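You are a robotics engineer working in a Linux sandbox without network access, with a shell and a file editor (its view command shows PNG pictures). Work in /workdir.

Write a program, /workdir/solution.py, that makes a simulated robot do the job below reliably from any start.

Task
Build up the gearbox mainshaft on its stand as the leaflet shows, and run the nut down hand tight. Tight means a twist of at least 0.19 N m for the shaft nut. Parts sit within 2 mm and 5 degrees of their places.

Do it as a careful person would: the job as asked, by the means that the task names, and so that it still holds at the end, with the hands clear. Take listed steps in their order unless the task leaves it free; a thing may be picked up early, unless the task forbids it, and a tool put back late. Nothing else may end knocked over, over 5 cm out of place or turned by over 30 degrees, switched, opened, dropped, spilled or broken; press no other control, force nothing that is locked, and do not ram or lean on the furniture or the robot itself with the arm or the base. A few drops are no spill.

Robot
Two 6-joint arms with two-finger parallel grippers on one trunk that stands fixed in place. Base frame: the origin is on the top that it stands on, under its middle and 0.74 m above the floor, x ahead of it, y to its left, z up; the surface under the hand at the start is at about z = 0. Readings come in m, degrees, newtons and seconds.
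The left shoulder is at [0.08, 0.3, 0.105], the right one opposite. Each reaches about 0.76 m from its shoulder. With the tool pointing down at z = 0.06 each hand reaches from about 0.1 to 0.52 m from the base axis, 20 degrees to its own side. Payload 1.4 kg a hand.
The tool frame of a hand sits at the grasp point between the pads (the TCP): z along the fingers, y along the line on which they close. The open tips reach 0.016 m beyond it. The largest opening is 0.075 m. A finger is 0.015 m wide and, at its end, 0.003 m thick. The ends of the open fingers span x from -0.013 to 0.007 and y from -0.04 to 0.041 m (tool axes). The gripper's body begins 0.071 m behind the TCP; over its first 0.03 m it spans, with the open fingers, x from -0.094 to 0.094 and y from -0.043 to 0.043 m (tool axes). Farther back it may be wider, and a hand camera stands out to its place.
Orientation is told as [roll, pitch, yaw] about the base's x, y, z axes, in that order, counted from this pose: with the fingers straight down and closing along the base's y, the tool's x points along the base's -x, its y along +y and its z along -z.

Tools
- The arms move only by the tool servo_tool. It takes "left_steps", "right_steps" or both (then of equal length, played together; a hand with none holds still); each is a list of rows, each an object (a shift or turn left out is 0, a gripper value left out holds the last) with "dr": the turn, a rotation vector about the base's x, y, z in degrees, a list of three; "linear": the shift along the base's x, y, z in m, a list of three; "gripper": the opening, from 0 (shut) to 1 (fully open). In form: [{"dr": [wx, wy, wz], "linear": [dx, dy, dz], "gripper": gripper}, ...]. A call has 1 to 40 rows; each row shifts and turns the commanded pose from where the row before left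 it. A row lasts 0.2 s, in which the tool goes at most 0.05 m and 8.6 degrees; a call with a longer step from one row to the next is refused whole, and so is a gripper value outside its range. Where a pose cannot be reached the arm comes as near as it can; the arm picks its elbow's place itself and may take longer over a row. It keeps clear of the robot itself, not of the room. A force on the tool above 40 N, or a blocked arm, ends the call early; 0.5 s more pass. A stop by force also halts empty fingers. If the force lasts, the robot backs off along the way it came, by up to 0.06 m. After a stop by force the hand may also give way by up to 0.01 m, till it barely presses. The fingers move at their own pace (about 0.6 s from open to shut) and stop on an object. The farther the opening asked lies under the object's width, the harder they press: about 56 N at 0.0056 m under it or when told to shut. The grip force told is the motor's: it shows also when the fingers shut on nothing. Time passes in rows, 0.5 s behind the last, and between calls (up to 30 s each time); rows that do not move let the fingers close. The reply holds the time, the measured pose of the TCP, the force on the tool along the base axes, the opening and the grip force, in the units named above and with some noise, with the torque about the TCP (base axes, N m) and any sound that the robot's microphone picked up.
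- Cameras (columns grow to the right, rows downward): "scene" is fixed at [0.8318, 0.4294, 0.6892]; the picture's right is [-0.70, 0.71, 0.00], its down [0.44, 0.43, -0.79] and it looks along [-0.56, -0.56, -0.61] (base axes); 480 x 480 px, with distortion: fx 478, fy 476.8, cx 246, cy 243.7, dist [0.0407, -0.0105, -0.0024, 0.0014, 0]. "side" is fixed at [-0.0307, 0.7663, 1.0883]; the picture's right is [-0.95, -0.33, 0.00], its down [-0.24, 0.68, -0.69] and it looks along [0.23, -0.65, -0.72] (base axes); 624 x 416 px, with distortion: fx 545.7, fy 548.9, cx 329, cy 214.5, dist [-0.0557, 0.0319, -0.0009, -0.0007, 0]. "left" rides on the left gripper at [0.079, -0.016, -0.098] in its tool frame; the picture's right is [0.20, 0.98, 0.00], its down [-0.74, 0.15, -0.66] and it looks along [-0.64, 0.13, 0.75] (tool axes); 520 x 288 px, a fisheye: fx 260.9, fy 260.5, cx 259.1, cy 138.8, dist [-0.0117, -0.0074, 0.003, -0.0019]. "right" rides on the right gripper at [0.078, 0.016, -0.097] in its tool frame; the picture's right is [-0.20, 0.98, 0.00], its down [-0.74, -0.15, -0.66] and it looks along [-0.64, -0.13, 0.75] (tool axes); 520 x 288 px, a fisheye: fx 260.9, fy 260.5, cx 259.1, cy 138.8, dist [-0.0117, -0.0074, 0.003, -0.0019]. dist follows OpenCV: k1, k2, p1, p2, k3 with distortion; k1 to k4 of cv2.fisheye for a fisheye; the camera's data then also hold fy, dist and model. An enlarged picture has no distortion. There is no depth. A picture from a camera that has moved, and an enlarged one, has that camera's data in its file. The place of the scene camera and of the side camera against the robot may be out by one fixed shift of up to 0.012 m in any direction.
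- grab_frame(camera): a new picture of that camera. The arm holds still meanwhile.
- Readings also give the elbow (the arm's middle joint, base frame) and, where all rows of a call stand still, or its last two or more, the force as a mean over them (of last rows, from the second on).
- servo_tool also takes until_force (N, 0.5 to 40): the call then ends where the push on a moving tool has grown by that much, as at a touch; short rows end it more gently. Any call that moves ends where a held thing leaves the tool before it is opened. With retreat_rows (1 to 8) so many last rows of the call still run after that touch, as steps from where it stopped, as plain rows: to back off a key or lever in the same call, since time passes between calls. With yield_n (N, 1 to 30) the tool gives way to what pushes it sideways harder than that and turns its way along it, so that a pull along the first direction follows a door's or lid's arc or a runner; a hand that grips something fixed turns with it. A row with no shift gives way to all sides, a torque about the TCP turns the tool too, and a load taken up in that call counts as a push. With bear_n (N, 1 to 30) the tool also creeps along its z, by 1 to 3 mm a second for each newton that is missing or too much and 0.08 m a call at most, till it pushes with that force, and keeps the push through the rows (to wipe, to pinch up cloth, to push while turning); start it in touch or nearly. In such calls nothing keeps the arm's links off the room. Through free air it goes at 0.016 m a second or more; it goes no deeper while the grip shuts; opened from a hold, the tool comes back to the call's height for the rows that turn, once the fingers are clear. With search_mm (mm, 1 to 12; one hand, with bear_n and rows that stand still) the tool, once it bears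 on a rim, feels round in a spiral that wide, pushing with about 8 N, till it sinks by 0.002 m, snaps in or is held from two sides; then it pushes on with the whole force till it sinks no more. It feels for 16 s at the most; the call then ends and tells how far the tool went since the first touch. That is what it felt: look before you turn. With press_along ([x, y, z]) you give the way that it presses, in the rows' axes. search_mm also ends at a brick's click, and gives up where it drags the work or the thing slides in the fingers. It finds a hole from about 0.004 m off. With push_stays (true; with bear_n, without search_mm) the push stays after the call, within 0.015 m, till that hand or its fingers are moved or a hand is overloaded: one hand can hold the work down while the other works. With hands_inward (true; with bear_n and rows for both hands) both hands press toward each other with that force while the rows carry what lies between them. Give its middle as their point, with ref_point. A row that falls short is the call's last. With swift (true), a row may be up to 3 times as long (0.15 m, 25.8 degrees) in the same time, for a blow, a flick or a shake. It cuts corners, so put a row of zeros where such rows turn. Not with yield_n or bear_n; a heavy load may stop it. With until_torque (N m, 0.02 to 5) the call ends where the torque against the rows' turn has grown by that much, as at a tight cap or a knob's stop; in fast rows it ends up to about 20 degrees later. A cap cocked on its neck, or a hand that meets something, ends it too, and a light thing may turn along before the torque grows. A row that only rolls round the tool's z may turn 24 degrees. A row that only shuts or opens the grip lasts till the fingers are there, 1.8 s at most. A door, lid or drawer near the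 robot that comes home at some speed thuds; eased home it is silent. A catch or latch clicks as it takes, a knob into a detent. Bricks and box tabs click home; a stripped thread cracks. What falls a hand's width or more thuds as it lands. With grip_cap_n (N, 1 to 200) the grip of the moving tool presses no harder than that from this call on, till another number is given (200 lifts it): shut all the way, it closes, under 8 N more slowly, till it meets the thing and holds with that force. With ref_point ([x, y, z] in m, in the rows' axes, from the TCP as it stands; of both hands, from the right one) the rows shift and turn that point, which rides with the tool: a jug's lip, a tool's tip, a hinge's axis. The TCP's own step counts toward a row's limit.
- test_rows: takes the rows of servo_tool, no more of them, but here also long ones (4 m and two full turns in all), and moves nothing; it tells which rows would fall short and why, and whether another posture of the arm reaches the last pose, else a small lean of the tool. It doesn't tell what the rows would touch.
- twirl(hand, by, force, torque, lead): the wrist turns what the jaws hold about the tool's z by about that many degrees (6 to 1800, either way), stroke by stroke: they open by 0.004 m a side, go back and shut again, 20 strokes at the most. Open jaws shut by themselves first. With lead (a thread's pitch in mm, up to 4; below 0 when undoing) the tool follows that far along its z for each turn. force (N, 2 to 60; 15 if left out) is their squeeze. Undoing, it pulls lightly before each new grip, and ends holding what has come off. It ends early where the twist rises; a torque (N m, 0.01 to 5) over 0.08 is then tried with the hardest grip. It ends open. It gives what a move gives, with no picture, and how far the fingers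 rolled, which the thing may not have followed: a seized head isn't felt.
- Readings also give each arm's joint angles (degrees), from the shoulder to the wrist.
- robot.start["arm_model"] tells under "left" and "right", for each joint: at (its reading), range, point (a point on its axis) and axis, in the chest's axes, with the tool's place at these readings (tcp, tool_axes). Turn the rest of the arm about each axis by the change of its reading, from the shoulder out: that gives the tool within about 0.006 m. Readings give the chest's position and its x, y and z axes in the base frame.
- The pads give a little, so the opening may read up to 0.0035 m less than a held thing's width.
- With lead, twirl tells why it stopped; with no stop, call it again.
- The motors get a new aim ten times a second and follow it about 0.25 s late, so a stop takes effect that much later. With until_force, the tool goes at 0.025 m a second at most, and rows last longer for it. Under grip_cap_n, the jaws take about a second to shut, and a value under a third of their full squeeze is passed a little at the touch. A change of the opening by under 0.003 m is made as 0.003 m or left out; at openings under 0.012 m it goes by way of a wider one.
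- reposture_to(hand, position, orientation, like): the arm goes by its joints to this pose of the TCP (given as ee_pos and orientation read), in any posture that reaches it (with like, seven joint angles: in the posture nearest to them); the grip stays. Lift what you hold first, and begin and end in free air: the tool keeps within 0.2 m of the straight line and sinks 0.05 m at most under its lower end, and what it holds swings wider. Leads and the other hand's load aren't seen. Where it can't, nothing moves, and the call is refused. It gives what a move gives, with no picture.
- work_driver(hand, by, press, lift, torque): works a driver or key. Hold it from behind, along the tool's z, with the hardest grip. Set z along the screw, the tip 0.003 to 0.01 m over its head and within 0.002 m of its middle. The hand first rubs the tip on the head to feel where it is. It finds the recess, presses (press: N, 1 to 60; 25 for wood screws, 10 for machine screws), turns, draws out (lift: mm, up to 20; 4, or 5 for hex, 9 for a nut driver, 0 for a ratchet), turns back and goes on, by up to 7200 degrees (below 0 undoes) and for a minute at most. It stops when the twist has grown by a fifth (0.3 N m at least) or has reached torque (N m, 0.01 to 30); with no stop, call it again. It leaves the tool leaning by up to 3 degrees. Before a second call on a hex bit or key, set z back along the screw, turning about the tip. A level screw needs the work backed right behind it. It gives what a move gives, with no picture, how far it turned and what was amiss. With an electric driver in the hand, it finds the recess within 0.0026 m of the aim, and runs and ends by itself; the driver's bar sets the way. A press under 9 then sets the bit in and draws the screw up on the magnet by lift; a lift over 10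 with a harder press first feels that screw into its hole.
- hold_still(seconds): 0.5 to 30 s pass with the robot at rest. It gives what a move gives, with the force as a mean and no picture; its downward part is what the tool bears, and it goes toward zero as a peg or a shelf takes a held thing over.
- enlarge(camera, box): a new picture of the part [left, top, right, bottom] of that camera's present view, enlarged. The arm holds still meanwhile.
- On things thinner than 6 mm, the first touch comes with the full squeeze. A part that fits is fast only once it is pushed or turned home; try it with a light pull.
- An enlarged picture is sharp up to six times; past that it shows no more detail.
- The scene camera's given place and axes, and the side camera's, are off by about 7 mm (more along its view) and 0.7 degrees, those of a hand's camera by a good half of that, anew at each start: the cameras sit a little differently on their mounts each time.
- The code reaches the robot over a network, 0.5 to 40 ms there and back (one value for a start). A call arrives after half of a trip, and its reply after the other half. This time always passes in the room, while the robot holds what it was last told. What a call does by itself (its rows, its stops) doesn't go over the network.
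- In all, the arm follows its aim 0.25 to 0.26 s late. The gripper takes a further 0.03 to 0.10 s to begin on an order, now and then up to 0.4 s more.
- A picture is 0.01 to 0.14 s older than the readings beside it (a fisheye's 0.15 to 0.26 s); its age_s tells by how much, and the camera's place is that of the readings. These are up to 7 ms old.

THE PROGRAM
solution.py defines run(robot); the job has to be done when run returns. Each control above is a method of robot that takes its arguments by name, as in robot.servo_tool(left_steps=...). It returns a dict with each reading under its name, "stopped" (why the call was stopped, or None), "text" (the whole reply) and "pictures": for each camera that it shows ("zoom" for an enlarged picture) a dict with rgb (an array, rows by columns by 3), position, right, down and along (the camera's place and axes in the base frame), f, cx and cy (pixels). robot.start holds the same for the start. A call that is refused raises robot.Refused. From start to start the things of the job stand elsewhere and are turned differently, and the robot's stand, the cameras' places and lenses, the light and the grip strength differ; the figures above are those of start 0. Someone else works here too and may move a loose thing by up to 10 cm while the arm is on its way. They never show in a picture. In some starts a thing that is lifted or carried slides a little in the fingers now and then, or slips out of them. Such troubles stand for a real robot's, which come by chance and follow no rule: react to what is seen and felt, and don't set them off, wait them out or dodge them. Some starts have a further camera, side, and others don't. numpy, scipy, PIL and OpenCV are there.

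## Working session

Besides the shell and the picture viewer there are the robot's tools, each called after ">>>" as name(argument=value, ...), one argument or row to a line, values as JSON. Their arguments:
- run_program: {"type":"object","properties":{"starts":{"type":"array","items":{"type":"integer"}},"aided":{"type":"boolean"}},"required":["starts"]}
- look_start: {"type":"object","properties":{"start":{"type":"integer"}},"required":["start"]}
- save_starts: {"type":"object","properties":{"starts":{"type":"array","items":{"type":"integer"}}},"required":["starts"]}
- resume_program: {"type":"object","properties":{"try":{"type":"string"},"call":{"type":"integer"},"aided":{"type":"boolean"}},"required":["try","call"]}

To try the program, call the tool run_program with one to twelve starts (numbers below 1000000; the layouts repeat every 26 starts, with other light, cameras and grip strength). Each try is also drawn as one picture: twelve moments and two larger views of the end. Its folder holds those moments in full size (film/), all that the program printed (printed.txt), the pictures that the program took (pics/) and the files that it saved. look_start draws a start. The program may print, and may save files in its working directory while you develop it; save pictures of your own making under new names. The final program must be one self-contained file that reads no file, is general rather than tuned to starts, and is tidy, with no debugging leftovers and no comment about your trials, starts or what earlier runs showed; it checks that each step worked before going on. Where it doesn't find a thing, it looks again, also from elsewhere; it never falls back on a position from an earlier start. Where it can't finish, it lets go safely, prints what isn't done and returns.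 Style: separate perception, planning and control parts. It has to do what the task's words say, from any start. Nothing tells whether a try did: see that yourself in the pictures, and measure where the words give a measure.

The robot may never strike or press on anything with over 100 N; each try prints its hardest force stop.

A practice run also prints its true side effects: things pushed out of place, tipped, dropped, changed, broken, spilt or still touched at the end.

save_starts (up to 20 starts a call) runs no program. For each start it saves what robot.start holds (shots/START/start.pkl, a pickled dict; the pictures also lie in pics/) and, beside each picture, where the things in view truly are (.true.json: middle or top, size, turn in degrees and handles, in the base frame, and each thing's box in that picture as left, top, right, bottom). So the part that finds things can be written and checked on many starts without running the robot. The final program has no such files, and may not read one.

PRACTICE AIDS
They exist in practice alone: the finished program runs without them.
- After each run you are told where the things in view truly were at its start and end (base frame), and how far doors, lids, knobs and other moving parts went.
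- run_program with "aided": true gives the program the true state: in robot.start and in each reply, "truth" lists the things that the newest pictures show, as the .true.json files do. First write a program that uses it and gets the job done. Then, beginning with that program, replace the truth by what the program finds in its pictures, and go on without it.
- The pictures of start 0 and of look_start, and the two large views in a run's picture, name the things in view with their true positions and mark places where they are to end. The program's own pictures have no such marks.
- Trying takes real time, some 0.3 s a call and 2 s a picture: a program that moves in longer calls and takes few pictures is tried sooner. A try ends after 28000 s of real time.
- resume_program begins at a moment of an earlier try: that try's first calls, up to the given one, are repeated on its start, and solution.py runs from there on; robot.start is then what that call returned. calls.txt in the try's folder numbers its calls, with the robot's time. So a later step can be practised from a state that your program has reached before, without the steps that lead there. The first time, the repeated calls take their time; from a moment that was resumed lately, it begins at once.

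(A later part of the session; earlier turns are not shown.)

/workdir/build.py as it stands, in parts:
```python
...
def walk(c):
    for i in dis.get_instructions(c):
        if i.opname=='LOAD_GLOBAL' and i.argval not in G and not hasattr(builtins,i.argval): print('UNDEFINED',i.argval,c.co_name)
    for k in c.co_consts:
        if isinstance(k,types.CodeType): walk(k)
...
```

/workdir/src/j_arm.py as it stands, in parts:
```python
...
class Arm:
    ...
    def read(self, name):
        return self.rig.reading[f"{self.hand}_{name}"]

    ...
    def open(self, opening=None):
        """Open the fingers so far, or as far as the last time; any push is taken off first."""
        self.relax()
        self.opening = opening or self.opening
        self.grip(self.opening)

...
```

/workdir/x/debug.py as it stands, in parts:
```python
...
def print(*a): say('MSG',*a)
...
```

```bash
cd /workdir && cat src/j_arm.py src/k_job.py
```

```text
# ======================================================================================
# Control: the arms
# ======================================================================================
OUT_OF_REACH = "out of reach"


class Rig:
    """The robot and its newest readings."""

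    def __init__(self, robot):
        self.robot, self.reading = robot, robot.start

    def call(self, control, **arguments):
        try:
            reply = getattr(self.robot, control)(**arguments)
        except self.robot.Refused as refusal:
            raise Trouble(f"{control} was refused: {refusal}") from None
        if "left_ee_pos" in reply:
            self.reading = reply
        return reply


def cheapest_step(scaled, error, sense):
    """The joint step that best removes a scaled error, moving few joints and reversing fewer."""
    best, weight = (np.inf, np.zeros(6)), np.linalg.norm(scaled, axis=0)
    for chosen in itertools.product((False, True), repeat=6):
        chosen, step = np.array(chosen), np.zeros(6)
        if chosen.any():
            A = scaled[:, chosen]
            step[chosen] = np.linalg.solve(A.T @ A + np.diag(0.01 * weight[chosen] ** 2), A.T @ error)
            jitter = np.where(np.sign(step) == sense, 0.07, 0.14) * weight * Arm.PLAY * chosen
            best = min(best, (((error - scaled @ step) ** 2).sum() + (jitter ** 2).sum(), step), key=lambda pair: pair[0])
    return best[1]


class Arm:
    """One arm, moved in its joints with the lead that their friction and sag ask for."""
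    PLAY = np.array([0.42, 0.95, 1.08, 1.28, 1.18, 0.9]) * DEG
    SAG = np.array([0.0, 0.0, -0.35, 0.1, 0.0, 0.0]) * DEG

    def __init__(self, rig, hand, calibration):
        self.rig, self.hand, self.calibration = rig, hand, calibration
        self.command = self.read_pose
        self.joints = inverse(hand, self.command)
        self.play, self.sag, self.sense = self.PLAY.copy(), self.SAG.copy(), np.zeros(6)
        self.opening = FULL_OPENING

    def read(self, name):
        return self.rig.reading[f"{self.hand}_{name}"]

    @property
    def read_pose(self):
        return Pose(self.read("ee_pos"), Rotation.from_euler("xyz", self.read("orientation"), degrees=True).as_matrix() @ FINGERS_DOWN)

    @property
    def pose(self):
        """Where the tool is believed truly to be."""
        return self.calibration.tool(self.hand, self.joints)

    @property
    def aim(self):
        return inverse(self.hand, self.command)

    @property
    def width(self):
        return self.read("width")

    def twist_about(self, point):
        """The torque on the tool about the upright line through a point of the tool."""
        return self.read("wrist_torque")[2] - np.cross(self.pose.R @ point, self.read("contact_force"))[2]

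    def servo(self, rows, **options):
        reply = self.rig.call("servo_tool", **{f"{self.hand}_steps": rows}, **options)
        motors = inverse(self.hand, self.read_pose)
        self.joints = np.clip(self.joints, motors - Calibration.BACKLASH, motors + Calibration.BACKLASH)
        return reply["stopped"] or (OUT_OF_REACH if OUT_OF_REACH in reply["text"] else None)

    def grip(self, opening):
        self.servo([{"gripper": float(np.clip(opening / FULL_OPENING, 0, 1))}, {"linear": [0, 0, 0]}])

    def open(self, opening=None):
        """Open the fingers so far, or as far as the last time; any push is taken off first."""
        self.relax()
        self.opening = opening or self.opening
        self.grip(self.opening)

    def relax(self):
        """Take the joints' aims back till they ask for no more than friction takes."""
        for _ in range(4):
            lead = self.aim - self.joints - self.sag
            if (abs(lead) < 1.6 * self.play).all():
                break
            self.run([self.joints + self.sag + np.clip(lead, -0.3 * self.play, 0.3 * self.play)], 0.5, rest=1)

    def rows(self, aims, pace):
        """Rows through these joint aims, and the commanded pose after each."""
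        rows, poses, last = [], [self.command], self.aim
        for aim in aims:
            tools = link_frames(self.hand, between(last, aim))[0][:, 6]
            length = np.linalg.norm(np.diff(tools, axis=0), axis=1).max() * (len(tools) - 1)
            turning = np.linalg.norm(tool_jacobian(self.hand, (last + aim) / 2)[3:] @ (aim - last))
            count = int(max(length / 0.04, turning / (6.5 * DEG), np.abs(aim - last).max() / (7 * DEG)) / pace) + 1
            for k in range(1, count + 1):
                poses.append(forward(self.hand, last + (aim - last) * k / count))
                step = poses[-1].minus(poses[-2])
                rows.append({"linear": step[:3].tolist(), "dr": (step[3:] / DEG).tolist()})
            last = aim
        return rows, poses[1:]

    def run(self, aims, pace=1.0, rest=0, check=False, **options):
        """Play joint aims; returns why the robot stopped, if it did."""
        aims = np.clip(aims, JOINT_RANGE[:, 0] + 0.3 * DEG, JOINT_RANGE[:, 1] - 0.3 * DEG)
        rows, poses = self.rows(aims, pace)
        rows, poses = rows + [{"linear": [0, 0, 0]}] * rest, poses + poses[-1:] * rest
        before = self.joints
        for first in range(0, len(rows), 40):
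            some = rows[first:first + 40]
            if check and "fall short" in self.rig.call("test_rows", **{f"{self.hand}_steps": some})["text"]:
                raise Trouble(f"the {self.hand} arm cannot go that way")
            stop = self.servo(some, **options)
            self.command = self.read_pose if stop else poses[first + len(some) - 1]
            if stop:
                return stop
        moved = self.joints - before
        self.sense = np.where(abs(moved) > 0.15 * DEG, np.sign(moved), self.sense)
        return None

    def learn_friction(self, moving, rate):
        """Update sag and play from how far the joints that just moved trail their aims."""
        miss = np.where(moving, self.aim - self.joints - self.sag - self.play * self.sense, 0)
        self.sag += rate * miss
        self.play = np.clip(self.play + 0.07 * miss * self.sense, 0.5 * self.PLAY, 1.8 * self.PLAY)

    def travel(self, way, pace=1.0):
        """Through free air along joint waypoints."""
        last = way[-1] - ([self.joints] + way)[-2]
        far = abs(last) > 2.5 * DEG
        stop = self.run(way[:-1] + [way[-1] + self.sag + np.where(far, 0.8, 0.5) * self.play * np.sign(last)], pace, rest=1, check=True)
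        if stop:
            raise Trouble(f"the {self.hand} arm was stopped on its way ({stop})")
        self.sense = np.where(far, np.sign(last), self.sense)
        self.joints = np.where(far, inverse(self.hand, self.read_pose) - Calibration.BACKLASH * self.sense, self.joints)
        self.learn_friction(far, 0.4)

    def glide(self, poses, free=False, check=True, push=None, **options):
        """Along closely spaced true poses, one a row, the first being where the tool should be now; push is a point of the
        tool and a force to be kept up there. Returns why it stopped, if it did."""
        path = [self.calibration.joints(self.hand, pose) for pose in poses]
        if min(map(joint_room, path)) < -2 * DEG:
            raise Trouble(f"the {self.hand} arm cannot reach so far")
        path = np.array(path)
        steps = np.diff(path, axis=0)
        drive = np.tanh(steps / (0.1 * np.abs(steps).max(1, keepdims=True) + 1e-9))
        aims = path + self.sag + self.play * np.vstack([0.8 * drive[0], drive])
        if push:
            aims += [joint_lead(self.hand, joints, *push) for joints in path]
        stop = self.run(aims, rest=1, check=check, **options)
        moving = (abs(drive[-1]) > 0.9) & (abs(path[-1] - path[0]) > DEG)
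        if free and stop:
            raise Trouble(f"the {self.hand} hand was stopped ({stop})")
        if free:
            self.sense = np.where(moving, np.sign(drive[-1]), self.sense)
            self.learn_friction(moving, 0.4)
        return stop

    def line(self, goal, step=6 * MM, start=None, **options):
        """Straight to a true pose."""
        start = start or self.pose
        change = goal.minus(start)
        count = int(max(np.linalg.norm(change[:3]), np.linalg.norm(change[3:]) * 0.1) / step) + 1
        return self.glide([start.moved(change * k / count) for k in range(count + 1)], **options)

    def bear(self, pose, point, force, way=(0, 0, 0)):
        """Push from a true pose at which the tool is held up, as hard as the robot's own body allows; way is the shift that
        the tool would make if it were free."""
        joints = self.calibration.joints(self.hand, pose)
        if joint_room(joints) < -2 * DEG:
            raise Trouble(f"the {self.hand} arm cannot reach so far")
        step = np.linalg.solve(tool_jacobian(self.hand, joints), np.r_[way, 0, 0, 0])
        drive = np.tanh(step / (0.25 * np.abs(step).max() + 1e-9))
        aims = joints + self.sag + step + self.play * drive + np.linspace(1, 0, 21)[:, None] * joint_lead(self.hand, joints, point, force)
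        return self.run([aims[(self_gap(self.hand, aims, self.width) > 2 * MM).argmax()]], 0.5, rest=2, check=True)

    def withdraw(self, length=0.035):
        """Draw the hand back from where it is stuck or low, by the first way that the robot allows."""
        tool = self.pose
        outward = heading(bearing(self.hand, tool.p))
        for way in (-tool.axis, UP, unit(UP + outward), unit(UP + np.cross(UP, outward)), unit(UP - np.cross(UP, outward))):
            joints = self.calibration.joints(self.hand, tool.shifted(way * length))
            with suppress(Trouble):
                if joint_room(joints) > 0:
                    return self.travel([joints])

    def settle(self, pose, point=(0, 0, 0), across=0.6 * MM, along=1.2 * MM, angle=0.6 * DEG, rounds=10):
        """Creep through free air until a point of the tool is this near to where it is at the true pose, and its axes within the angle;
        tells whether it got there. It gives up where the hand is held up."""
        goal = self.calibration.joints(self.hand, pose)
        if joint_room(goal) < -2 * DEG:
            raise Trouble(f"the {self.hand} arm cannot reach so far")
        jacobian = tool_jacobian(self.hand, goal)
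        jacobian[:3] += np.cross(jacobian[3:].T, pose.R @ point).T
        scaled = jacobian / np.array([across, across, along, angle, angle, angle])[:, None]
        stuck = np.zeros(6)
        for k in range(rounds + 1):
            now = self.joints
            error = scaled @ (goal - now)
            good = max(np.linalg.norm(error[:3]), np.linalg.norm(error[3:])) < 1 + 0.15 * max(0, k - 4)
            if good or k == rounds:
                return good
            step = cheapest_step(scaled, error, self.sense)
            sense = np.sign(step)
            onward = self.aim + 0.85 * step + sense * stuck
            back = now + self.sag + 0.8 * self.play * sense + 0.7 * step
            aim = np.where((sense == self.sense) | (sense * (back - onward) < 0), onward, back)
            stop = self.run([np.where(sense == 0, self.aim, aim)])
            if stop == OUT_OF_REACH:
                return False
            if stop:
                raise Trouble(f"the {self.hand} hand was stopped ({stop})")
            if (abs(self.aim - self.joints - self.sag) > self.play + 3 * DEG).any():
                self.relax()
                return False
            self.sense = np.where(sense == 0, self.sense, sense)
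            moved = (self.joints - now) * sense
            stuck = np.where((sense != 0) & (moved < 0.3 * abs(step)), 0.1 * self.PLAY, 0)
            self.learn_friction((sense != 0) & (moved > 0.15 * DEG), 0.25)
# ======================================================================================
# Control: moving about and looking round
# ======================================================================================
class Worker:
    """The robot with all that it knows; part is the part in a hand, and hold its pose in the tool's axes."""

    def __init__(self, robot):
        self.rig, self.calibration = Rig(robot), Calibration()
        self.arms = {hand: Arm(self.rig, hand, self.calibration) for hand in HANDS}
        self.eyes = Eyes(self.rig, self.arms, self.calibration)
        self.bench = Bench(self.calibration)
        self.planner = Planner(self.bench, self.arms)
        self.part = self.hold = None
        self.hand = HANDS[0]

    @property
    def arm(self):
        """The arm at work."""
        return self.arms[self.hand]

    def go(self, hand, pose, pace=1.0):
        load = load_balls(self.part.kind, self.hold) if self.part and hand == self.hand else ()
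        self.arms[hand].travel(self.planner.way(hand, pose, load), pace)

    def park(self, hand):
        if np.linalg.norm(self.arms[hand].pose.p - self.planner.parking[hand].p) > 0.03:
            self.go(hand, self.planner.parking[hand])

    def take_turn(self, hand):
        self.park(other_hand(hand))
        self.hand = hand

    def visit(self, hand, pose):
        """Take an empty hand to a pose; tells whether it got there."""
        try:
            self.take_turn(hand)
            self.go(hand, pose)
        except Trouble:
            return False
        return True


class Scout(Worker):
    """Finds the stand, the leaflet and the parts."""

    def draw_back(self, hand):
        arm = self.arms[hand]
        if arm.width < FULL_OPENING - 3 * MM:
            arm.open(FULL_OPENING)
        self.eyes.find_mount(hand)
        arm.line(Pose(arm.pose.p + (-0.02, 0, 0.07), attitude(0, 18 * DEG)), 0.012, free=True)
        arm.line(self.planner.parking[hand], 0.015, free=True)

    def find_stand(self, views):
        """Look for the stand with each hand, which also tells how its camera leans; the pictures are added to the views."""
        for hand in HANDS:
            for lookout in [(40,), (20,), (60,), (0,), (80,), (30, 0.26, 0.21, 20), (55, 0.26, 0.21, 20)]:
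                if self.visit(hand, raised_pose(hand, *lookout)):
                    views.append(self.eyes.picture(hand))
                    if self.eyes.find_stand(hand, views[-1], self.bench.stand_found):
                        self.bench.stand_found = True
                        break
        if not self.bench.stand_found:
            raise Trouble("the stand is not to be seen")
        self.bench.unseen = 0.045

    def study_stand(self, hand):
        """Measure the stand from three sides, to learn the arm's errors and how the shaft's splines lie."""
        for swerve in np.array([0, 35, -35]) * DEG:
            pose = self.planner.viewpoint(hand, self.bench.stand(UP * 0.07), swerve, (0.24, 0.28, 0.33))
            if pose and self.visit(hand, pose):
                view = self.eyes.close_up(hand, stand_outline(self.bench.stand), 16)
                stand, match = self.eyes.stand(view, STAND)
                if match > GOOD_MATCH:
                    turned, lead = best_phase(view, SHAFT_SPLINES, stand, (0, np.pi / 2))
                    self.bench.spline_votes += lead * np.cos(2 * (turned.yaw - stand.yaw))

    def look_over(self, sightings, reach=0.6, stray=None):
        """Add the things that the working hand's camera shows, and that are not known yet, to the sightings: those that lie
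        flat, and those that may be a stray part lying anyhow."""
        view, blockers = self.eyes.picture(self.hand), self.bench.blockers()
        places, kinds, size = round_spots(view, blockers, reach), list(KINDS), (0.04, -0.025, 0.015)

        def sighted(place):
            return [other for other in sightings if np.linalg.norm(other.place - place) < 0.035]

        def urgency(place):
            return -sum(other.looks for other in sighted(place)) - np.linalg.norm(place - stray.last_place) / 0.4

        if stray:
            busy = busy_spots(view, blockers + self.bench.loose_blockers(), 0.52, stray.kind.shape.radius)
            places += sorted([place for place in busy if not self.bench.explains(place)][:12], key=urgency, reverse=True)[:5]
            kinds = [kind for kind in KINDS if kind is stray.kind or not (kind in RINGS and stray.kind in RINGS)]
            size = (0.042, -0.025, max(2 * stray.kind.shape.radius - 0.012, 0.015))
        for place in places:
            earlier = sighted(place)
            if self.bench.explains(place) or any(other.clear for other in earlier):
                continue
            view = self.eyes.close_up(self.hand, outline(Pose(place), *size), 4)
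            rests = {kind: self.bench.rest(kind, place, view.camera().p) for kind in kinds}
            sighting = identify(view, place, rests, blockers, stray and stray.kind)
            for other in earlier:
                other.looks = sighting.looks = other.looks + 1
            if all(sighting.lead > other.lead for other in earlier):
                sightings[:] = [other for other in sightings if other not in earlier] + [sighting]
        return assign(sightings, self.bench.unfitted())

    def note(self, found):
        """Take over where parts were sighted; a part that has a place keeps it unless it was clearly seen elsewhere."""
        changed = [kind for kind, sighting in found.items() for part in [self.bench.parts[kind]] if part.pose is None or (
            sighting.clear and sighting.kind is kind and np.linalg.norm((sighting.poses[kind].p - part.pose.p)[:2]) > 0.015)]
        for kind in changed:
            self.bench.parts[kind].lies_at(found[kind].poses[kind], 5 * MM)
        return changed

    def search(self, kinds, stray=None):
        """Look over the bench, first round where a stray part was last, till these parts are found; tells whether they were."""
        need = np.exp(-np.linalg.norm(BENCH_CELLS - stray.last_place, axis=1) / 0.08) + 0.003 if stray else np.ones(len(BENCH_CELLS))
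        lookouts, blockers, sightings, found = self.planner.lookouts(), self.bench.blockers() + self.bench.loose_blockers(), [], {}
        covers = np.array([oversight(self.eyes.preview(hand, pose), BENCH_CELLS, blockers) for hand, pose in lookouts])
        for look in range(min(26, len(lookouts))):
            missing = any(kind not in found for kind in kinds)
            unclear = [found[kind].place for kind in kinds if kind in found and not found[kind].clear and look < 18]
            if not missing and not unclear:
                break
            wanted = need * missing / need.sum()
            for place in unclear:
                wanted[np.linalg.norm(BENCH_CELLS - place, axis=1).argmin()] += 0.05
            effort = [1 + 2 * np.linalg.norm(pose.p - self.arms[hand].pose.p) for hand, pose in lookouts]
            k = (covers @ wanted / effort).argmax()
            if self.visit(*lookouts[k]):
                need, found = need * (1 - covers[k]), self.look_over(sightings, stray=stray)
            covers[k] = 0
        self.note(found)
        return all(kind in found for kind in kinds)

    def find_again(self, part):
        """Look for a part that is not where it was; if need be, for all loose parts anew."""
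        stray = part if part.last_place is not None else None
        if not self.search([part.kind], stray):
            for other in self.bench.loose():
                other.lose()
            self.bench.unseen = 0.045
            self.search(self.bench.unfitted(), stray)
            self.bench.unseen = 0
        if part.pose is None:
            raise Trouble(f"the {part.kind.name} is not to be seen")

    def get_ready(self):
        views = []
        for hand in HANDS:
            self.draw_back(hand)
            views.append(self.eyes.picture(hand))
        self.find_stand(views)
        for hand in HANDS:
            self.study_stand(hand)
        leaflet, share = find_leaflet(views)
        if share > 0.35:
            self.bench.leaflet = leaflet
            self.planner.choose_parking()
        self.search(KINDS)
        on_board = [self.bench.parts[kind].pose for kind in (WASHER, LOWER_RING, UPPER_RING)]
        if all(on_board):
            self.bench.board = board_pose(*(pose.p for pose in on_board))
        self.bench.unseen = 0
```

```bash
cd /workdir && cat src/l_carry.py src/m_fit.py src/n_nut.py
```

```text
# ======================================================================================
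# Control: taking parts and setting them down
# ======================================================================================
class Carrier(Scout):
    """Picks parts up, watches them in the hand, and hands them over by way of the bench."""

    def see_part(self, part):
        """The picture of a loose part, and its pose as seen from where the camera is believed to be."""
        kind = part.kind
        view = self.eyes.close_up(self.hand, outline(part.pose, kind.shape.radius + 2 * part.doubt, 0, kind.height))
        if not part.askew:
            pose, match = self.eyes.loose_part(view, kind, part.pose, part.doubt)
            if match > kind.least_match:
                part.lies_at(Pose((*pose.p[:2], part.pose.p[2]), turn(UP * pose.yaw)), 1.5 * MM)
                return view, pose
        pose, match = self.eyes.askew_part(view, kind, part.pose, part.doubt)
        if match <= kind.least_match or not is_grounded(kind, pose):
            part.lose()
            raise Trouble(f"the {kind.name} is not where it was")
        part.lies_at(pose, 1.5 * MM)
        return view, pose

    def held_outline(self):
        return outline(self.arm.pose @ self.hold, self.part.kind.shape.radius + 2 * MM, -3 * MM, self.part.kind.height + 2 * MM)

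    def see_held(self, view, blockers=()):
        """Measure how the part sits in the fingers; it may have slid."""
        kind = self.part.kind
        if not self.grips(kind):
            raise Trouble(f"the {kind.name} has left the fingers")
        hold, match = self.eyes.held_part(view, self.hand, kind, self.hold, blockers)
        if match <= 0.9 * kind.least_match:
            raise Trouble(f"the {kind.name} is not seen in the hand")
        pitch = 2 * np.pi / max(kind.shape.symmetry, 1)
        self.hold = hold.spun(np.round((hold.inv @ self.hold).yaw / pitch) * pitch)

    def grips(self, kind):
        return 0.8 * kind.width < self.arm.width < kind.width + 2.5 * MM

    def close_on(self, part, pose):
        """Shut the fingers on the part, which is at this pose."""
        hold = righted_hold(part.kind, self.arm.pose.inv @ pose)
        hold.p[1] -= hold(UP * part.kind.shape.waist)[1]
        self.arm.grip(0)
        if not self.grips(part.kind):
            raise Trouble(f"the fingers did not close on the {part.kind.name}")
        self.part, self.hold = part, hold
        part.lose()

    def pick(self, part, grasp):
        """Take a loose part, unless it is seen that things no longer lie as they did when the grasp was planned."""
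        self.take_turn(grasp.hand)
        arm, kind, askew = self.arm, part.kind, part.askew
        arm.open(grasp.opening)
        top = kind.shape.span(part.pose)[1]
        self.go(arm.hand, drawn_back(taking_pose(kind, part.pose, grasp), top, STANDOFF))
        if self.note(self.look_over([], 0.3)):
            return
        view, first = self.see_part(part)
        if part.askew != askew:
            return
        if kind is HUB:
            first = best_phase(view, HUB_BORE, first, np.array([0, 20, 40]) * DEG)[0]
        arm.line(drawn_back(taking_pose(kind, first, grasp), top, 3 * MM), free=True)
        _, pose = self.see_part(part)
        tool = taking_pose(kind, pose, replace(grasp, facing=facing_of(arm.pose)) if kind is NUT else grasp)
        arm.settle(drawn_back(tool, top), across=1.2 * MM, along=2 * MM, angle=DEG)
        arm.line(tool.shifted(UP * 1.5 * MM), 4 * MM, free=True)
        arm.settle(tool, (0, 0, PAD_MIDDLE), 0.9 * MM, 0.7 * MM, 0.7 * DEG)
        if kind is HUB:
            pose = pose.spun(np.round((pose.inv @ first).yaw / (20 * DEG)) * 20 * DEG)
        self.close_on(part, pose)
        arm.line(lifted(arm.pose), free=True)

    def put_down(self, place, facing):
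        arm, part = self.arm, self.part
        self.go(arm.hand, release_pose(arm.hand, part.kind, self.hold, place, facing).shifted(UP * LIFT), 0.6)
        with suppress(Trouble):
            self.see_held(self.eyes.close_up(arm.hand, self.held_outline()))
        tool = release_pose(arm.hand, part.kind, self.hold, place, facing)
        arm.line(tool.shifted(UP * 8 * MM), 4 * MM, free=True)
        arm.settle(tool.shifted(UP * 4 * MM), self.hold.p, 3 * MM, 2 * MM, 1.5 * DEG)
        arm.line(arm.pose.shifted(-UP * 7 * MM), 2 * MM)
        pose = arm.pose @ self.hold
        part.lies_at(pose if abs(pose.axis[2]) < 0.08 else Pose((*pose.p[:2], place[2])), 5 * MM)
        self.open_hand()
        arm.line(arm.pose.shifted(-arm.pose.axis * 0.05 + UP * 0.01), free=True)
        self.see_part(part)

    @property
    def lean(self):
        return lean_of(self.hold)

    def open_hand(self, opening=None):
        self.arm.open(opening)
        self.part = self.hold = None

    def fetch(self, part):
        """Get the part into a hand that can fit it."""
        if part.pose is None:
            self.find_again(part)
        for _ in range(6):
            grasp, place, facing = self.planner.fetching(part)
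            try:
                self.pick(part, grasp)
            except Trouble:
                part.failed.append(grasp)
                raise
            if self.part and place is None:
                return self.see_held(self.eyes.close_up(self.hand, self.held_outline()))
            if self.part:
                self.put_down(place, facing)
        raise Trouble(f"the {part.kind.name} is not got into the hand")
# ======================================================================================
# Control: fitting a part on the shaft
# ======================================================================================
ENTRIES = {WASHER: 99 * MM, LARGE_CAGE: 99 * MM, LARGE_GEAR: 83 * MM, LOWER_RING: 83 * MM, HUB: 99 * MM, SLEEVE: 99 * MM,
           UPPER_RING: 101.5 * MM, SMALL_GEAR: 125 * MM}
TIP_FLOORS = {LOWER_RING: 77 * MM, UPPER_RING: 103 * MM}
WASHER_REACH = 72 * MM
SPLINE_PITCH = {HUB: 60 * DEG, SLEEVE: 20 * DEG}


class Fitter(Carrier):
    """Brings the held part down the shaft, and checks where it sits."""

    def sight(self, level):
        """Measure the held part and the shaft in one picture; level is the height of what the part meets next. Returns the stand's pose."""
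        stand, stack = self.bench.stand, self.bench.stack
        view = self.eyes.close_up(self.hand, np.vstack([self.held_outline(), outline(stand, 0.02, level - 0.035, level)]))
        self.see_held(view, [(stack, stand)])
        stand, match = self.eyes.stand(view, stack, [(self.part.kind.shape, self.arm.pose @ self.hold)])
        if match <= FAIR_MATCH and level >= SHAFT_TOP:
            raise Trouble("the shaft is not seen from the hand")
        return stand

    def height(self, stand):
        return stand.inv((self.arm.pose @ self.hold).p)[2]

    def mating_turn(self, stand):
        """The least turn about the shaft that puts the held part's splines into the gaps."""
        kind, yaw = self.part.kind, (stand.inv @ self.arm.pose @ self.hold).yaw
        if kind not in SPLINE_PITCH:
            return 0.0
        wanted = self.bench.parts[HUB].seen.yaw + 10 * DEG if kind is SLEEVE else 30 * DEG * (self.bench.spline_votes > 0)
        return wrap(wanted - yaw, SPLINE_PITCH[kind])

    def line_up(self, level, across, trust=6 * MM):
        """Bring the held part onto the shaft's axis, just over this level; it is looked at again after a move longer than trust."""
        arm = self.arm
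        for _ in range(4):
            stand = self.sight(level)
            goal = on_shaft(arm.pose, self.hold, stand, level + 3 * MM, self.mating_turn(stand))
            change = goal.minus(arm.pose)
            if max(np.linalg.norm(change[:3]) / (7 * MM), np.linalg.norm(change[3:]) / (3 * DEG)) > 1:
                arm.line(goal.shifted(UP * MM), 4 * MM, free=True)
            settled = arm.settle(goal, self.hold.p, across, 2.8 * MM, (1.5 if self.part.kind in RINGS else 0.8) * DEG)
            if settled and np.linalg.norm(change[:2]) < trust and np.linalg.norm(change[3:]) < 5 * DEG:
                break
        return stand

    def lower(self, stand, height):
        """Down the shaft's axis, till the part is at this height or is held up."""
        top = self.height(stand)
        foot, overshoot = self.arm.pose.shifted(-stand.axis * top), 0.0
        levels = np.linspace(top, height, int(max(top - height, 0) / 0.014) + 2)
        for upper, under in zip(levels, levels[1:]):
            stop = self.arm.line(foot.shifted(stand.axis * (under + overshoot)), 2.5 * MM, foot.shifted(stand.axis * (upper + overshoot)))
            if stop or self.height(stand) > under + 4 * MM:
                break
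            overshoot = max(overshoot + under - self.height(stand), 0)

    def press(self, stand, force):
        """Push the held part down with a force that grows to this one, till it sinks no more."""
        tool, level, push = on_shaft(self.arm.pose, self.hold, stand, 0), self.height(stand), min(8.0, force)
        with suppress(Trouble):
            for _ in range(25):
                stop = self.arm.bear(tool.shifted(stand.axis * level), self.hold.p, -stand.axis * push, -stand.axis * 3 * MM)
                sunk, level = level - self.height(stand), self.height(stand)
                if stop or (push == force and sunk < MM):
                    break
                push = min(push + 5 * (sunk < 3 * MM), force)
        for _ in range(1 + (force > LIGHT_PUSH)):
            self.arm.bear(tool.shifted(stand.axis * self.height(stand)), self.hold.p, np.zeros(3))

    def wriggle(self, stand):
        """Circle and turn a part that has caught, pushing lightly, till it sinks."""
        level, tool = self.height(stand), self.arm.pose
        reach = SPLINE_PITCH.get(self.part.kind, 8 * DEG) / 2 + 2 * DEG
        corners = np.array([0, 5 * DEG, -5 * DEG, reach, -reach, 0])
        spins = np.concatenate([np.arange(a, b, np.sign(b - a) * DEG) for a, b in zip(corners, corners[1:])])
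        poses = [on_shaft(tool, self.hold, stand, level, spin).shifted(heading(0.7 * k) * min(0.5 + 0.08 * k, 2.5) * MM) for k, spin in enumerate(spins)]
        for first in range(0, len(poses) - 1, 4):
            if self.arm.glide(poses[first:first + 5], push=(self.hold.p, -stand.axis * 5)) or self.height(stand) < level - 2.5 * MM:
                break
        self.arm.bear(on_shaft(self.arm.pose, self.hold, stand, self.height(stand)), self.hold.p, np.zeros(3))

    def sink(self, stand, height, force=0):
        """Bring the part down to this height, and push it there with this force; tells whether it got there."""
        for attempt in range(3):
            if attempt:
                stand = self.sight(self.height(stand))
                if self.height(stand) < height + 2 * MM:
                    return True
                self.wriggle(stand)
            self.lower(stand, height)
            if force:
                self.press(stand, force)
            if self.height(stand) < height + 3.5 * MM:
                return True
        return False

    def come_over_shaft(self, facing):
        """Carry the held part to just over the shaft's end; returns the stand's pose."""
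        self.go(self.hand, on_shaft(Pose(R=attitude(facing, self.lean)), self.hold, self.bench.stand, SHAFT_TOP + 0.014), 0.6)
        return self.line_up(SHAFT_TOP, 1.2 * MM if self.part.kind in ENTRIES else 0.8 * MM)

    def thread_on(self):
        kind = self.part.kind
        approach = self.planner.approach(self.hand, kind, self.lean)
        if approach is None:
            raise Trouble(f"the {kind.name} cannot be brought over the shaft")
        self.seat(self.come_over_shaft(approach.facing))

    def seat(self, stand):
        """From wherever the held part is on the shaft down to its seat, or to where it can slide home by itself."""
        kind = self.part.kind
        if kind in RINGS or (kind in ENTRIES and self.height(stand) > ENTRIES[kind] - 3 * MM):
            if not self.sink(stand, ENTRIES[kind] + 6 * MM):
                raise Trouble(f"the {kind.name} does not go down the shaft")
            stand = self.line_up(ENTRIES[kind], 0.8 * MM, 1.5 * MM if kind in RINGS else 6 * MM)
        if lowest_height(self.hold) > kind.seat + 6 * MM and kind not in RINGS:
            self.sink(stand, lowest_height(self.hold))
        elif kind not in RINGS:
            self.sink(stand, kind.seat + 0.5 * MM, PUSHES.get(kind, LIGHT_PUSH))

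    def let_go(self):
        """Leave the held part on the shaft."""
        self.arm.relax()
        self.part.level = self.height(self.bench.stand)
        self.open_hand(grasp_opening(self.part.kind))
        self.back_off()

    def back_off(self):
        tool = self.arm.pose
        self.arm.line(tool.shifted(-tool.axis * 0.03 - unit(tool.axis * (1, 1, 0)) * 0.035), 8 * MM, free=True)

    def see_fitted(self, kind):
        """The stand's pose, a part's pose on it, and how well that matches."""
        stand, stack = self.bench.stand, self.bench.stack
        level = self.bench.parts[kind].level or kind.seat
        view = self.eyes.close_up(self.hand, outline(stand, 0.036, kind.seat - 0.03, max(level, kind.seat) + kind.height + 0.025))
        stand, _ = self.eyes.stand(view, stack, [(kind.shape, stand @ Pose(UP * z)) for z in (kind.seat, level)])
        return stand, *self.eyes.part_on_shaft(view, kind, stand, stack)

    def find_on_shaft(self, part, here=True):
        """See where a part sits on the shaft, from where the hand is and, unless it is plainly home, from elsewhere."""
        kind, seen = part.kind, [self.see_fitted(part.kind)] if here else []
        for swerve in np.array([25, -25]) * DEG:
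            if any(match > kind.least_match and is_home(kind, pose) for _, pose, match in seen):
                break
            pose = self.planner.viewpoint(self.hand, self.bench.stand(UP * (kind.seat + 0.02)), swerve, (0.2, 0.24, 0.28))
            if pose and self.visit(self.hand, pose):
                seen.append(self.see_fitted(kind))
        _, pose, match = max(seen, key=lambda sight: sight[2] + 0.05 * is_home(kind, sight[1]), default=(None, None, 0))
        if match > kind.least_match:
            part.seen, part.level = pose, pose.p[2]
        elif part.level and part.level > SHAFT_TOP - 0.012:
            part.lose()

    def take_on_shaft(self, part, facing, lean):
        """Grip a part that sits on the shaft; returns the stand's pose."""
        arm, kind = self.arm, part.kind
        arm.open(grasp_opening(kind))
        tool = grasp_pose(kind, self.bench.stand(UP * part.level), facing, lean)
        self.go(arm.hand, tool.shifted(-tool.axis * 0.03 - heading(facing) * 0.035))
        stand, pose, match = self.see_fitted(kind)
        if match <= 0.8 * kind.least_match:
            raise Trouble(f"the {kind.name} is not seen on the shaft")
        tool = grasp_pose(kind, stand(pose.p), facing, lean)
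        tool = tool.shifted(UP * (max(pose.p[2], lowest_height(tool.inv @ stand @ pose), TIP_FLOORS.get(kind, 0) - kind.tips) - pose.p[2]))
        arm.line(tool.shifted(UP * MM), 4 * MM, free=True)
        arm.settle(tool, (0, 0, PAD_MIDDLE), 1.2 * MM, 1.2 * MM, 1.2 * DEG)
        self.close_on(part, stand @ pose)
        return self.sight(pose.p[2])

    def fit(self, part):
        """Take a part from wherever it is to its seat."""
        if is_fitted(part):
            return
        if part.level:
            approach = self.planner.best_at_shaft(part.kind)
            self.take_turn(approach.hand)
            self.seat(self.take_on_shaft(part, approach.facing, approach.lean))
        else:
            if self.part is None:
                self.fetch(part)
            self.thread_on()
        self.let_go()
        self.find_on_shaft(part)
        if not is_fitted(part):
            raise Trouble(f"the {part.kind.name} is not seen on its seat")


def is_fitted(part):
    """A washer that has caught below the fingers' reach is pressed home by the needle bearing, whose seat then shows it."""
    return part.home or (part.kind is WASHER and part.seen is not None and part.level < WASHER_REACH)
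# ======================================================================================
# Control: the nut, and the whole job
# ======================================================================================
TIGHT = 0.42
NUT_RUNNING = 0.08
ATTEMPTS = 8


class Builder(Fitter):
    """Fits the parts in their order, runs the nut down, and recovers from what goes wrong."""

    def nut_pose(self, stand, height, facing, lean):
        return grasp_pose(NUT, stand(UP * height), facing, lean)

    def stroke(self, stand, height, last, lean):
        """Turn the held nut clockwise till the hand faces the last way; returns the twist (N m) that it met beyond running free."""
        arm, first = self.arm, facing_of(self.arm.pose)
        last = first + wrap(last - first)
        middle, twists = self.nut_pose(stand, 0, 0, lean).inv(stand.p), []
        step = 45 * DEG if height > NUT.seat + 1.6 * MM else 10 * DEG
        while first > last + DEG and max(twists, default=0) < TIGHT:
            goal = max(first - (5 * DEG if twists and twists[-1] > 0.12 else step), last)
            stop = arm.glide([self.nut_pose(stand, height, a, lean) for a in np.linspace(first, goal, int((first - goal) / (5 * DEG)) + 2)],
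                             push=(middle, -UP * 3))
            twists.append(arm.twist_about(middle) - NUT_RUNNING)
            first = goal if not stop else last
        arm.bear(self.nut_pose(stand, height, facing_of(arm.pose), lean), middle, np.zeros(3))
        return max(twists, default=0)

    def run_nut_down(self, part):
        """Stroke by stroke, with a look at the nut after each, till it is tight on its seat."""
        twist = 0.0
        if part.level:
            sweep = self.planner.best_at_shaft(NUT)
            self.take_turn(sweep.hand)
            self.arm.open(grasp_opening(NUT))
            tool = self.nut_pose(self.bench.stand, part.level, sweep.first, sweep.lean)
            self.go(self.hand, tool.shifted(UP * 0.03))
        else:
            if self.part is None:
                self.fetch(part)
            sweep = self.planner.sweep(self.hand, self.lean)
            if sweep is None:
                raise Trouble("the nut cannot be turned from there")
            stand = self.come_over_shaft(sweep.first)
            self.lower(stand, SHAFT_TOP - 3 * MM)
            part.level = SHAFT_TOP
            twist = self.stroke(stand, SHAFT_TOP - MM, sweep.last, sweep.lean)
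        arm, levels = self.arm, []
        while True:
            if self.part:
                self.open_hand(grasp_opening(NUT))
                arm.glide([self.nut_pose(stand, part.level + MM, a, sweep.lean)
                           for a in np.linspace(facing_of(arm.pose), facing_of(arm.pose) + wrap(sweep.first - facing_of(arm.pose)), 22)], free=True)
            stand, pose, match = self.see_fitted(NUT)
            if match <= NUT.least_match:
                raise Trouble("the nut is not seen on the shaft")
            part.seen, part.level = pose, pose.p[2]
            levels.append(part.level)
            if twist >= TIGHT and part.home:
                return self.back_off()
            if len(levels) > 6 and levels[-1] > levels[-7] - 0.6 * MM or len(levels) > 70:
                raise Trouble("the nut does not run down")
            facing = sweep.first - ((sweep.first - (stand @ pose).yaw - NUT_FLATS + SWEEP_SPARE) % (60 * DEG) - SWEEP_SPARE)
            tool = self.nut_pose(stand, part.level, facing, sweep.lean)
            if np.linalg.norm(tool.minus(arm.pose) / ([5 * MM] * 3 + [5 * DEG] * 3)) > 1:
                arm.line(tool.shifted(UP * MM), free=True)
            arm.settle(tool, tool.inv(stand(UP * part.level)), 1.2 * MM, angle=DEG)
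            self.close_on(part, stand @ pose)
            part.level = levels[-1]
            twist = self.stroke(stand, part.level, sweep.last, sweep.lean)

    def recover(self, part):
        """After a step that failed: let go where that is safe, draw back, and find out where the part is."""
        self.arm.relax()
        held = self.part is not None and self.grips(part.kind)
        place = self.bench.stand.inv((self.arm.pose @ self.hold).p if self.part else self.arm.pose.p)
        at_shaft = np.hypot(*place[:2]) < 0.03
        if held and at_shaft and place[2] < SHAFT_TOP - 3 * MM:
            self.let_go()
        elif held:
            self.arm.withdraw(0.02)
            return self.put_down(*self.planner.resting_place(self.hand, part, self.hold))
        else:
            if self.part:
                part.last_place = self.arm.pose.p * (1, 1, 0)
            self.open_hand()
            if at_shaft:
                self.back_off()
            elif self.arm.pose.p[2] < 0.07:
                self.arm.withdraw()
        lost_there = part.pose is None and part.last_place is not None and np.hypot(*self.bench.stand.inv(part.last_place)[:2]) < 0.04
        if part.level or lost_there:
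            self.find_on_shaft(part, at_shaft)

    def mount(self, part):
        for _ in range(ATTEMPTS):
            try:
                self.run_nut_down(part) if part.kind is NUT else self.fit(part)
                return self.bench.fit(part)
            except Trouble as trouble:
                print(f"{trouble}; trying again")
            try:
                self.recover(part)
            except Trouble as trouble:
                print(f"{trouble} while recovering")
        raise Hopeless(f"the {part.kind.name} could not be fitted")

    def stand_down(self):
        """Let go of what is held, and take both hands clear."""
        for step in (lambda: self.part and self.recover(self.part), lambda: self.park(self.hand), lambda: self.park(other_hand(self.hand))):
            try:
                step()
            except Trouble as trouble:
                print(f"{trouble} while drawing back")

    def build(self):
        try:
            self.get_ready()
            for kind in self.bench.unfitted():
                self.mount(self.bench.parts[kind])
            print("The mainshaft is built up and its nut is tight.")
        except (Trouble, Hopeless) as trouble:
            print(f"Stopped: {trouble}. Not fitted: {', '.join(kind.name for kind in self.bench.unfitted())}.")
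        finally:
            self.stand_down()


def run(robot):
    Builder(robot).build()
```

```bash
cd /workdir && for s in 208 209 210 211 212 213 214 215 216 217 218 219; do echo "== $s: $(grep -ci stroke runs/033_start$s/trace.txt) strokes"; grep -i stroke runs/033_start$s/trace.txt | tail -2 | cut -c1-200; done; echo; tail -12 runs/033_start208/trace.txt | cut -c1-220
```

```text
== 208: 32 strokes
 1386s #1330 stroke h 152.4 twist 0.04 facing -10 of -11
 1408s #1354 stroke h 152.2 twist 0.85 facing -5 of -11
== 209: 32 strokes
 1331s #1238 stroke h 152.5 twist 0.02 facing -82 of -84
 1356s #1266 stroke h 152.2 twist 0.43 facing -80 of -84
== 210: 32 strokes
 1308s #1223 stroke h 152.2 twist 0.06 facing -10 of -11
 1328s #1243 stroke h 152.0 twist 0.94 facing 10 of -11
== 211: 32 strokes
 1315s #1276 stroke h 152.3 twist 0.05 facing -92 of -92
 1335s #1299 stroke h 152.1 twist 0.71 facing -72 of -92
== 212: 32 strokes
 1402s #1339 stroke h 152.2 twist 0.04 facing 8 of 7
 1424s #1361 stroke h 152.0 twist 0.85 facing 28 of 7
== 213: 32 strokes
 1400s #1342 stroke h 152.4 twist 0.04 facing -10 of -11
 1422s #1366 stroke h 152.1 twist 1.00 facing 11 of -11
== 214: 32 strokes
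 1300s #1241 stroke h 152.5 twist 0.07 facing -91 of -92
 1324s #1268 stroke h 152.2 twist 1.02 facing -70 of -92
== 215: 32 strokes
 1356s #1309 stroke h 152.2 twist 0.04 facing 7 of 7
 1379s #1333 stroke h 152.0 twist 0.79 facing 27 of 7
== 216: 32 strokes
 1385s #1290 stroke h 152.3 twist 0.06 facing 7 of 6
 1410s #1317 stroke h 152.0 twist 0.98 facing 27 of 6
== 217: 33 strokes
 1398s #1330 stroke h 152.3 twist 0.40 facing 9 of 6
 1413s #1344 stroke h 152.0 twist 1.30 facing 67 of 6
== 218: 32 strokes
 1278s #1231 stroke h 152.3 twist 0.06 facing -87 of -88
 1299s #1255 stroke h 152.0 twist 0.71 facing -68 of -88
== 219: 32 strokes
 1325s #1281 stroke h 152.4 twist 0.04 facing 8 of 7
 1347s #1305 stroke h 152.2 twist 0.86 facing 28 of 7

 1386s #1330 stroke h 152.4 twist 0.04 facing -10 of -11
 1387s #1331 grip 51.0 F[1.7 1.4 0.5] T[-0.01, 0.05, 0.0] w50.8
 1392s #1334 stand 0.47 n=1112 surprise [-0.   0.2 -0.4] mm [-0.   0.2  0.3] deg
 1392s #1334 see_fitted shaft nut 0.65 dz 0.8 xy [ 0. -0.] tilt 0.3 yaw -40.1
 1394s #1335 settle True n=1 [-0.7  0.3 -0.8] mm [ 0.   0.1 -0.1] deg
 1395s #1336 grip 0.0 F[-1.7  0.   0.2] T[-0.04, -0.06, -0.03] w29.1
 1408s #1354 bear 0N [-1.   0.3 -1.1] mm [0.2 1.  0.3] deg F[ 1.6  1.3 -0.4] T[-0.02, -0.04, 0.15] w29.1
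 1408s #1354 stroke h 152.2 twist 0.85 facing -5 of -11
 1409s #1355 grip 51.0 F[1.4 1.9 1. ] T[-0.04, 0.0, 0.05] w51.2
 1414s #1358 stand 0.48 n=1110 surprise [-0.  -0.1 -0.2] mm [-0.   0.1  0.3] deg
 1414s #1358 see_fitted shaft nut 0.65 dz 0.5 xy [ 0. -0.] tilt 0.3 yaw 26.0
 1418s #1360 MSG The mainshaft is built up and its nut is tight.
```

```bash
cd /workdir && grep -n -B14 -A6 "cannot reach so far" runs/033_start214/trace.txt | cut -c1-220; echo ......; grep -n -B8 -A8 "not where it was" runs/033_start213/trace.txt | cut -c1-220; python3 - <<'E'
import glob,re,ast
text='\n'.join(open(f).read() for f in sorted(glob.glob('src/*.py')))
tree=ast.parse(text)
names=set()
for n in ast.walk(tree):
    if isinstance(n,(ast.FunctionDef,ast.ClassDef)): names.add(n.name)
    if isinstance(n,ast.Import): names|={a.asname or a.name for a in n.names}
    if isinstance(n,ast.ImportFrom): names|={a.asname or a.name for a in n.names}
    if isinstance(n,ast.Name) and isinstance(n.ctx,ast.Store): names.add(n.id)
    if isinstance(n,ast.Attribute) and isinstance(n.ctx,ast.Store): names.add(n.attr)
    if isinstance(n,ast.arg): names.add(n.arg)
for n in sorted(names):
    if len(re.findall(r'\b'+re.escape(n)+r'\b',text))<2: print('once',n)
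for f in ast.walk(tree):
    if isinstance(f,ast.FunctionDef):
        loads={n.id for n in ast.walk(f) if isinstance(n,ast.Name) and isinstance(n.ctx,ast.Load)}
        st={n.id for n in ast.walk(f) if isinstance(n,ast.Name) and isinstance(n.ctx,ast.Store)}|{a.arg for a in f.args.args}
        u=st-loads-{'_','self'}
        if u: print(f.name,u)
L=[len(l) for l in text.splitlines()]
print(len(L),max(L),sum(l>140 for l in L),sum(l>130 for l in L),sum(l>120 for l in L))
E
python3 -m pyflakes --version; python3 -m black --version; python3 -m pycodestyle --version
```

```text
171-  385s #387 lower to 83.5 short 2.3 off [ 0. -0.] F[ 0.6 -0.5  6.4] T[-0.09, 0.16, 0.04] w49.3
172-  386s #389 bear 8N [-0.2 -0.7 -1.8] mm [-0.4 -0.3 -0. ] deg F[-0.1  1.5 11.3] T[-0.11, 0.15, 0.0] w49.3
173-  388s #391 bear 13N [ 0.2 -1.2 -2.4] mm [-0.3 -0.3 -0.2] deg F[ 0.4  0.4 14.4] T[-0.06, 0.22, -0.01] w49.3
174-  389s #393 bear 13N [ 0.1 -1.2 -0.1] mm [-0.3 -0.3 -0.2] deg F[-0.1 -1.  18.7] T[-0.02, 0.28, 0.03] w49.3
175-  390s #395 bear 0N [-0.4 -0.   1.1] mm [ 0.1 -0.3 -0. ] deg F[-0.5 -0.2 -0.6] T[-0.02, 0.02, 0.01] w49.3
176-  390s #395 press 13N at 82.6 seat 83.0
177-  391s #396 grip 61.9 F[ 0.1 -0.1 -0.3] T[-0.03, -0.02, 0.0] w61.6
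178-  394s #399 stand 0.41 n=781 surprise [-0.2 -1.2 -0.9] mm [-0.1  0.3  0.1] deg
179-  394s #399 see_fitted synchro hub 0.32 dz 0.2 xy [-0.1  0.1] tilt 0.0 yaw 10.1
180-  394s #399 >mount =========== selector sleeve
181-  394s #399 fetching [422.7  99.    0. ] right facing=47.7 lean=25.0 cost=1.4 opening=75.0 
182-  397s #400 grip 75.0 F[1.8 1.2 0. ] T[-0.03, -0.05, -0.05] w74.9
183-  401s #404 loose_part selector sleeve 0.53 [418.1 131.6   0.2] off [-4.7 32.6  0.2] tilt 0.4
184-  404s #407 loose_part selector sleeve 0.51 [417.3 150.8  -0.2] off [-0.8 19.2 -0.2] tilt 0.3
185:  404s #407 MSG the right arm cannot reach so far; trying again
186-  404s #407 >recover selector sleeve
187-  406s #408 grip 75.0 F[-5.3 -5.6 -1.2] T[0.07, -0.02, 0.06] w74.9
188-  407s #410 withdraw n=2
189-  407s #410 fetching [417.3 150.8   0. ] left facing=-22.7 lean=30.0 cost=1.3 opening=75.0 
190-  414s #413 grip 75.0 F[0.8 0.1 0.6] T[0.03, -0.04, 0.03] w74.9
191-  417s #419 loose_part selector sleeve 0.57 [418.2 154.4   0.3] off [0.9 3.6 0.3] tilt 0.1
......
149-  378s #356 grip 64.7 F[0.8 1.8 0.9] T[0.01, 0.05, -0.07] w64.3
150-  380s #359 stand 0.58 n=617 surprise [-0.6 -0.4 -0.1] mm [-0.1  0.4 -0. ] deg
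151-  380s #359 see_fitted lower synchro ring 0.50 dz 0.3 xy [-0.3 -0.1] tilt 0.3 yaw 6.1
152-  380s #359 >mount =========== synchro hub
153-  380s #359 fetching [ 416.4 -501.4    0. ] right facing=-29.5 lean=25.0 cost=0.5 opening=61.9 
154-  382s #360 grip 61.9 F[ 0.6 -0.7 -1.7] T[0.01, -0.03, -0.04] w61.4
155-  386s #364 loose_part synchro hub 0.01 [ 422.1 -498.6    0.3] off [5.7 2.9 0.3] tilt 0.0
156-  386s #364 askew_part synchro hub 0.01 [ 419.4 -496.8    9.3] off [3.  4.6 1.3] axis [ -1.    0.6 100. ] low 1.1
157:  386s #364 MSG the synchro hub is not where it was; trying again
158-  386s #364 >recover synchro hub
159-  388s #365 grip 61.9 F[-1.9  2.   0.5] T[0.06, 0.06, 0.07] w61.4
160-  389s #367 withdraw n=2
161-  392s #369 visit right True [ 341.9 -402.6  150. ]
162-  392s #373 note synchro hub[ 355.  -472.2    0. ] tilt 0 0.46
163-  392s #373 fetching [ 355.  -472.2    0. ] right facing=-60.3 lean=30.0 cost=0.2 opening=61.9 
164-  404s #374 relax n=1 F[-2.4  0.8 -1. ] T[0.01, -0.03, -0.01] w61.4
165-  405s #375 grip 61.9 F[-2.7  1.1 -1.7] T[-0.02, 0.0, -0.01] w61.4
once SPACER
once __add__
once __call__
once __matmul__
2615 157 21 68 152
python3.13: No module named pyflakes
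python3.13: No module named black
python3.13: No module named pycodestyle
```

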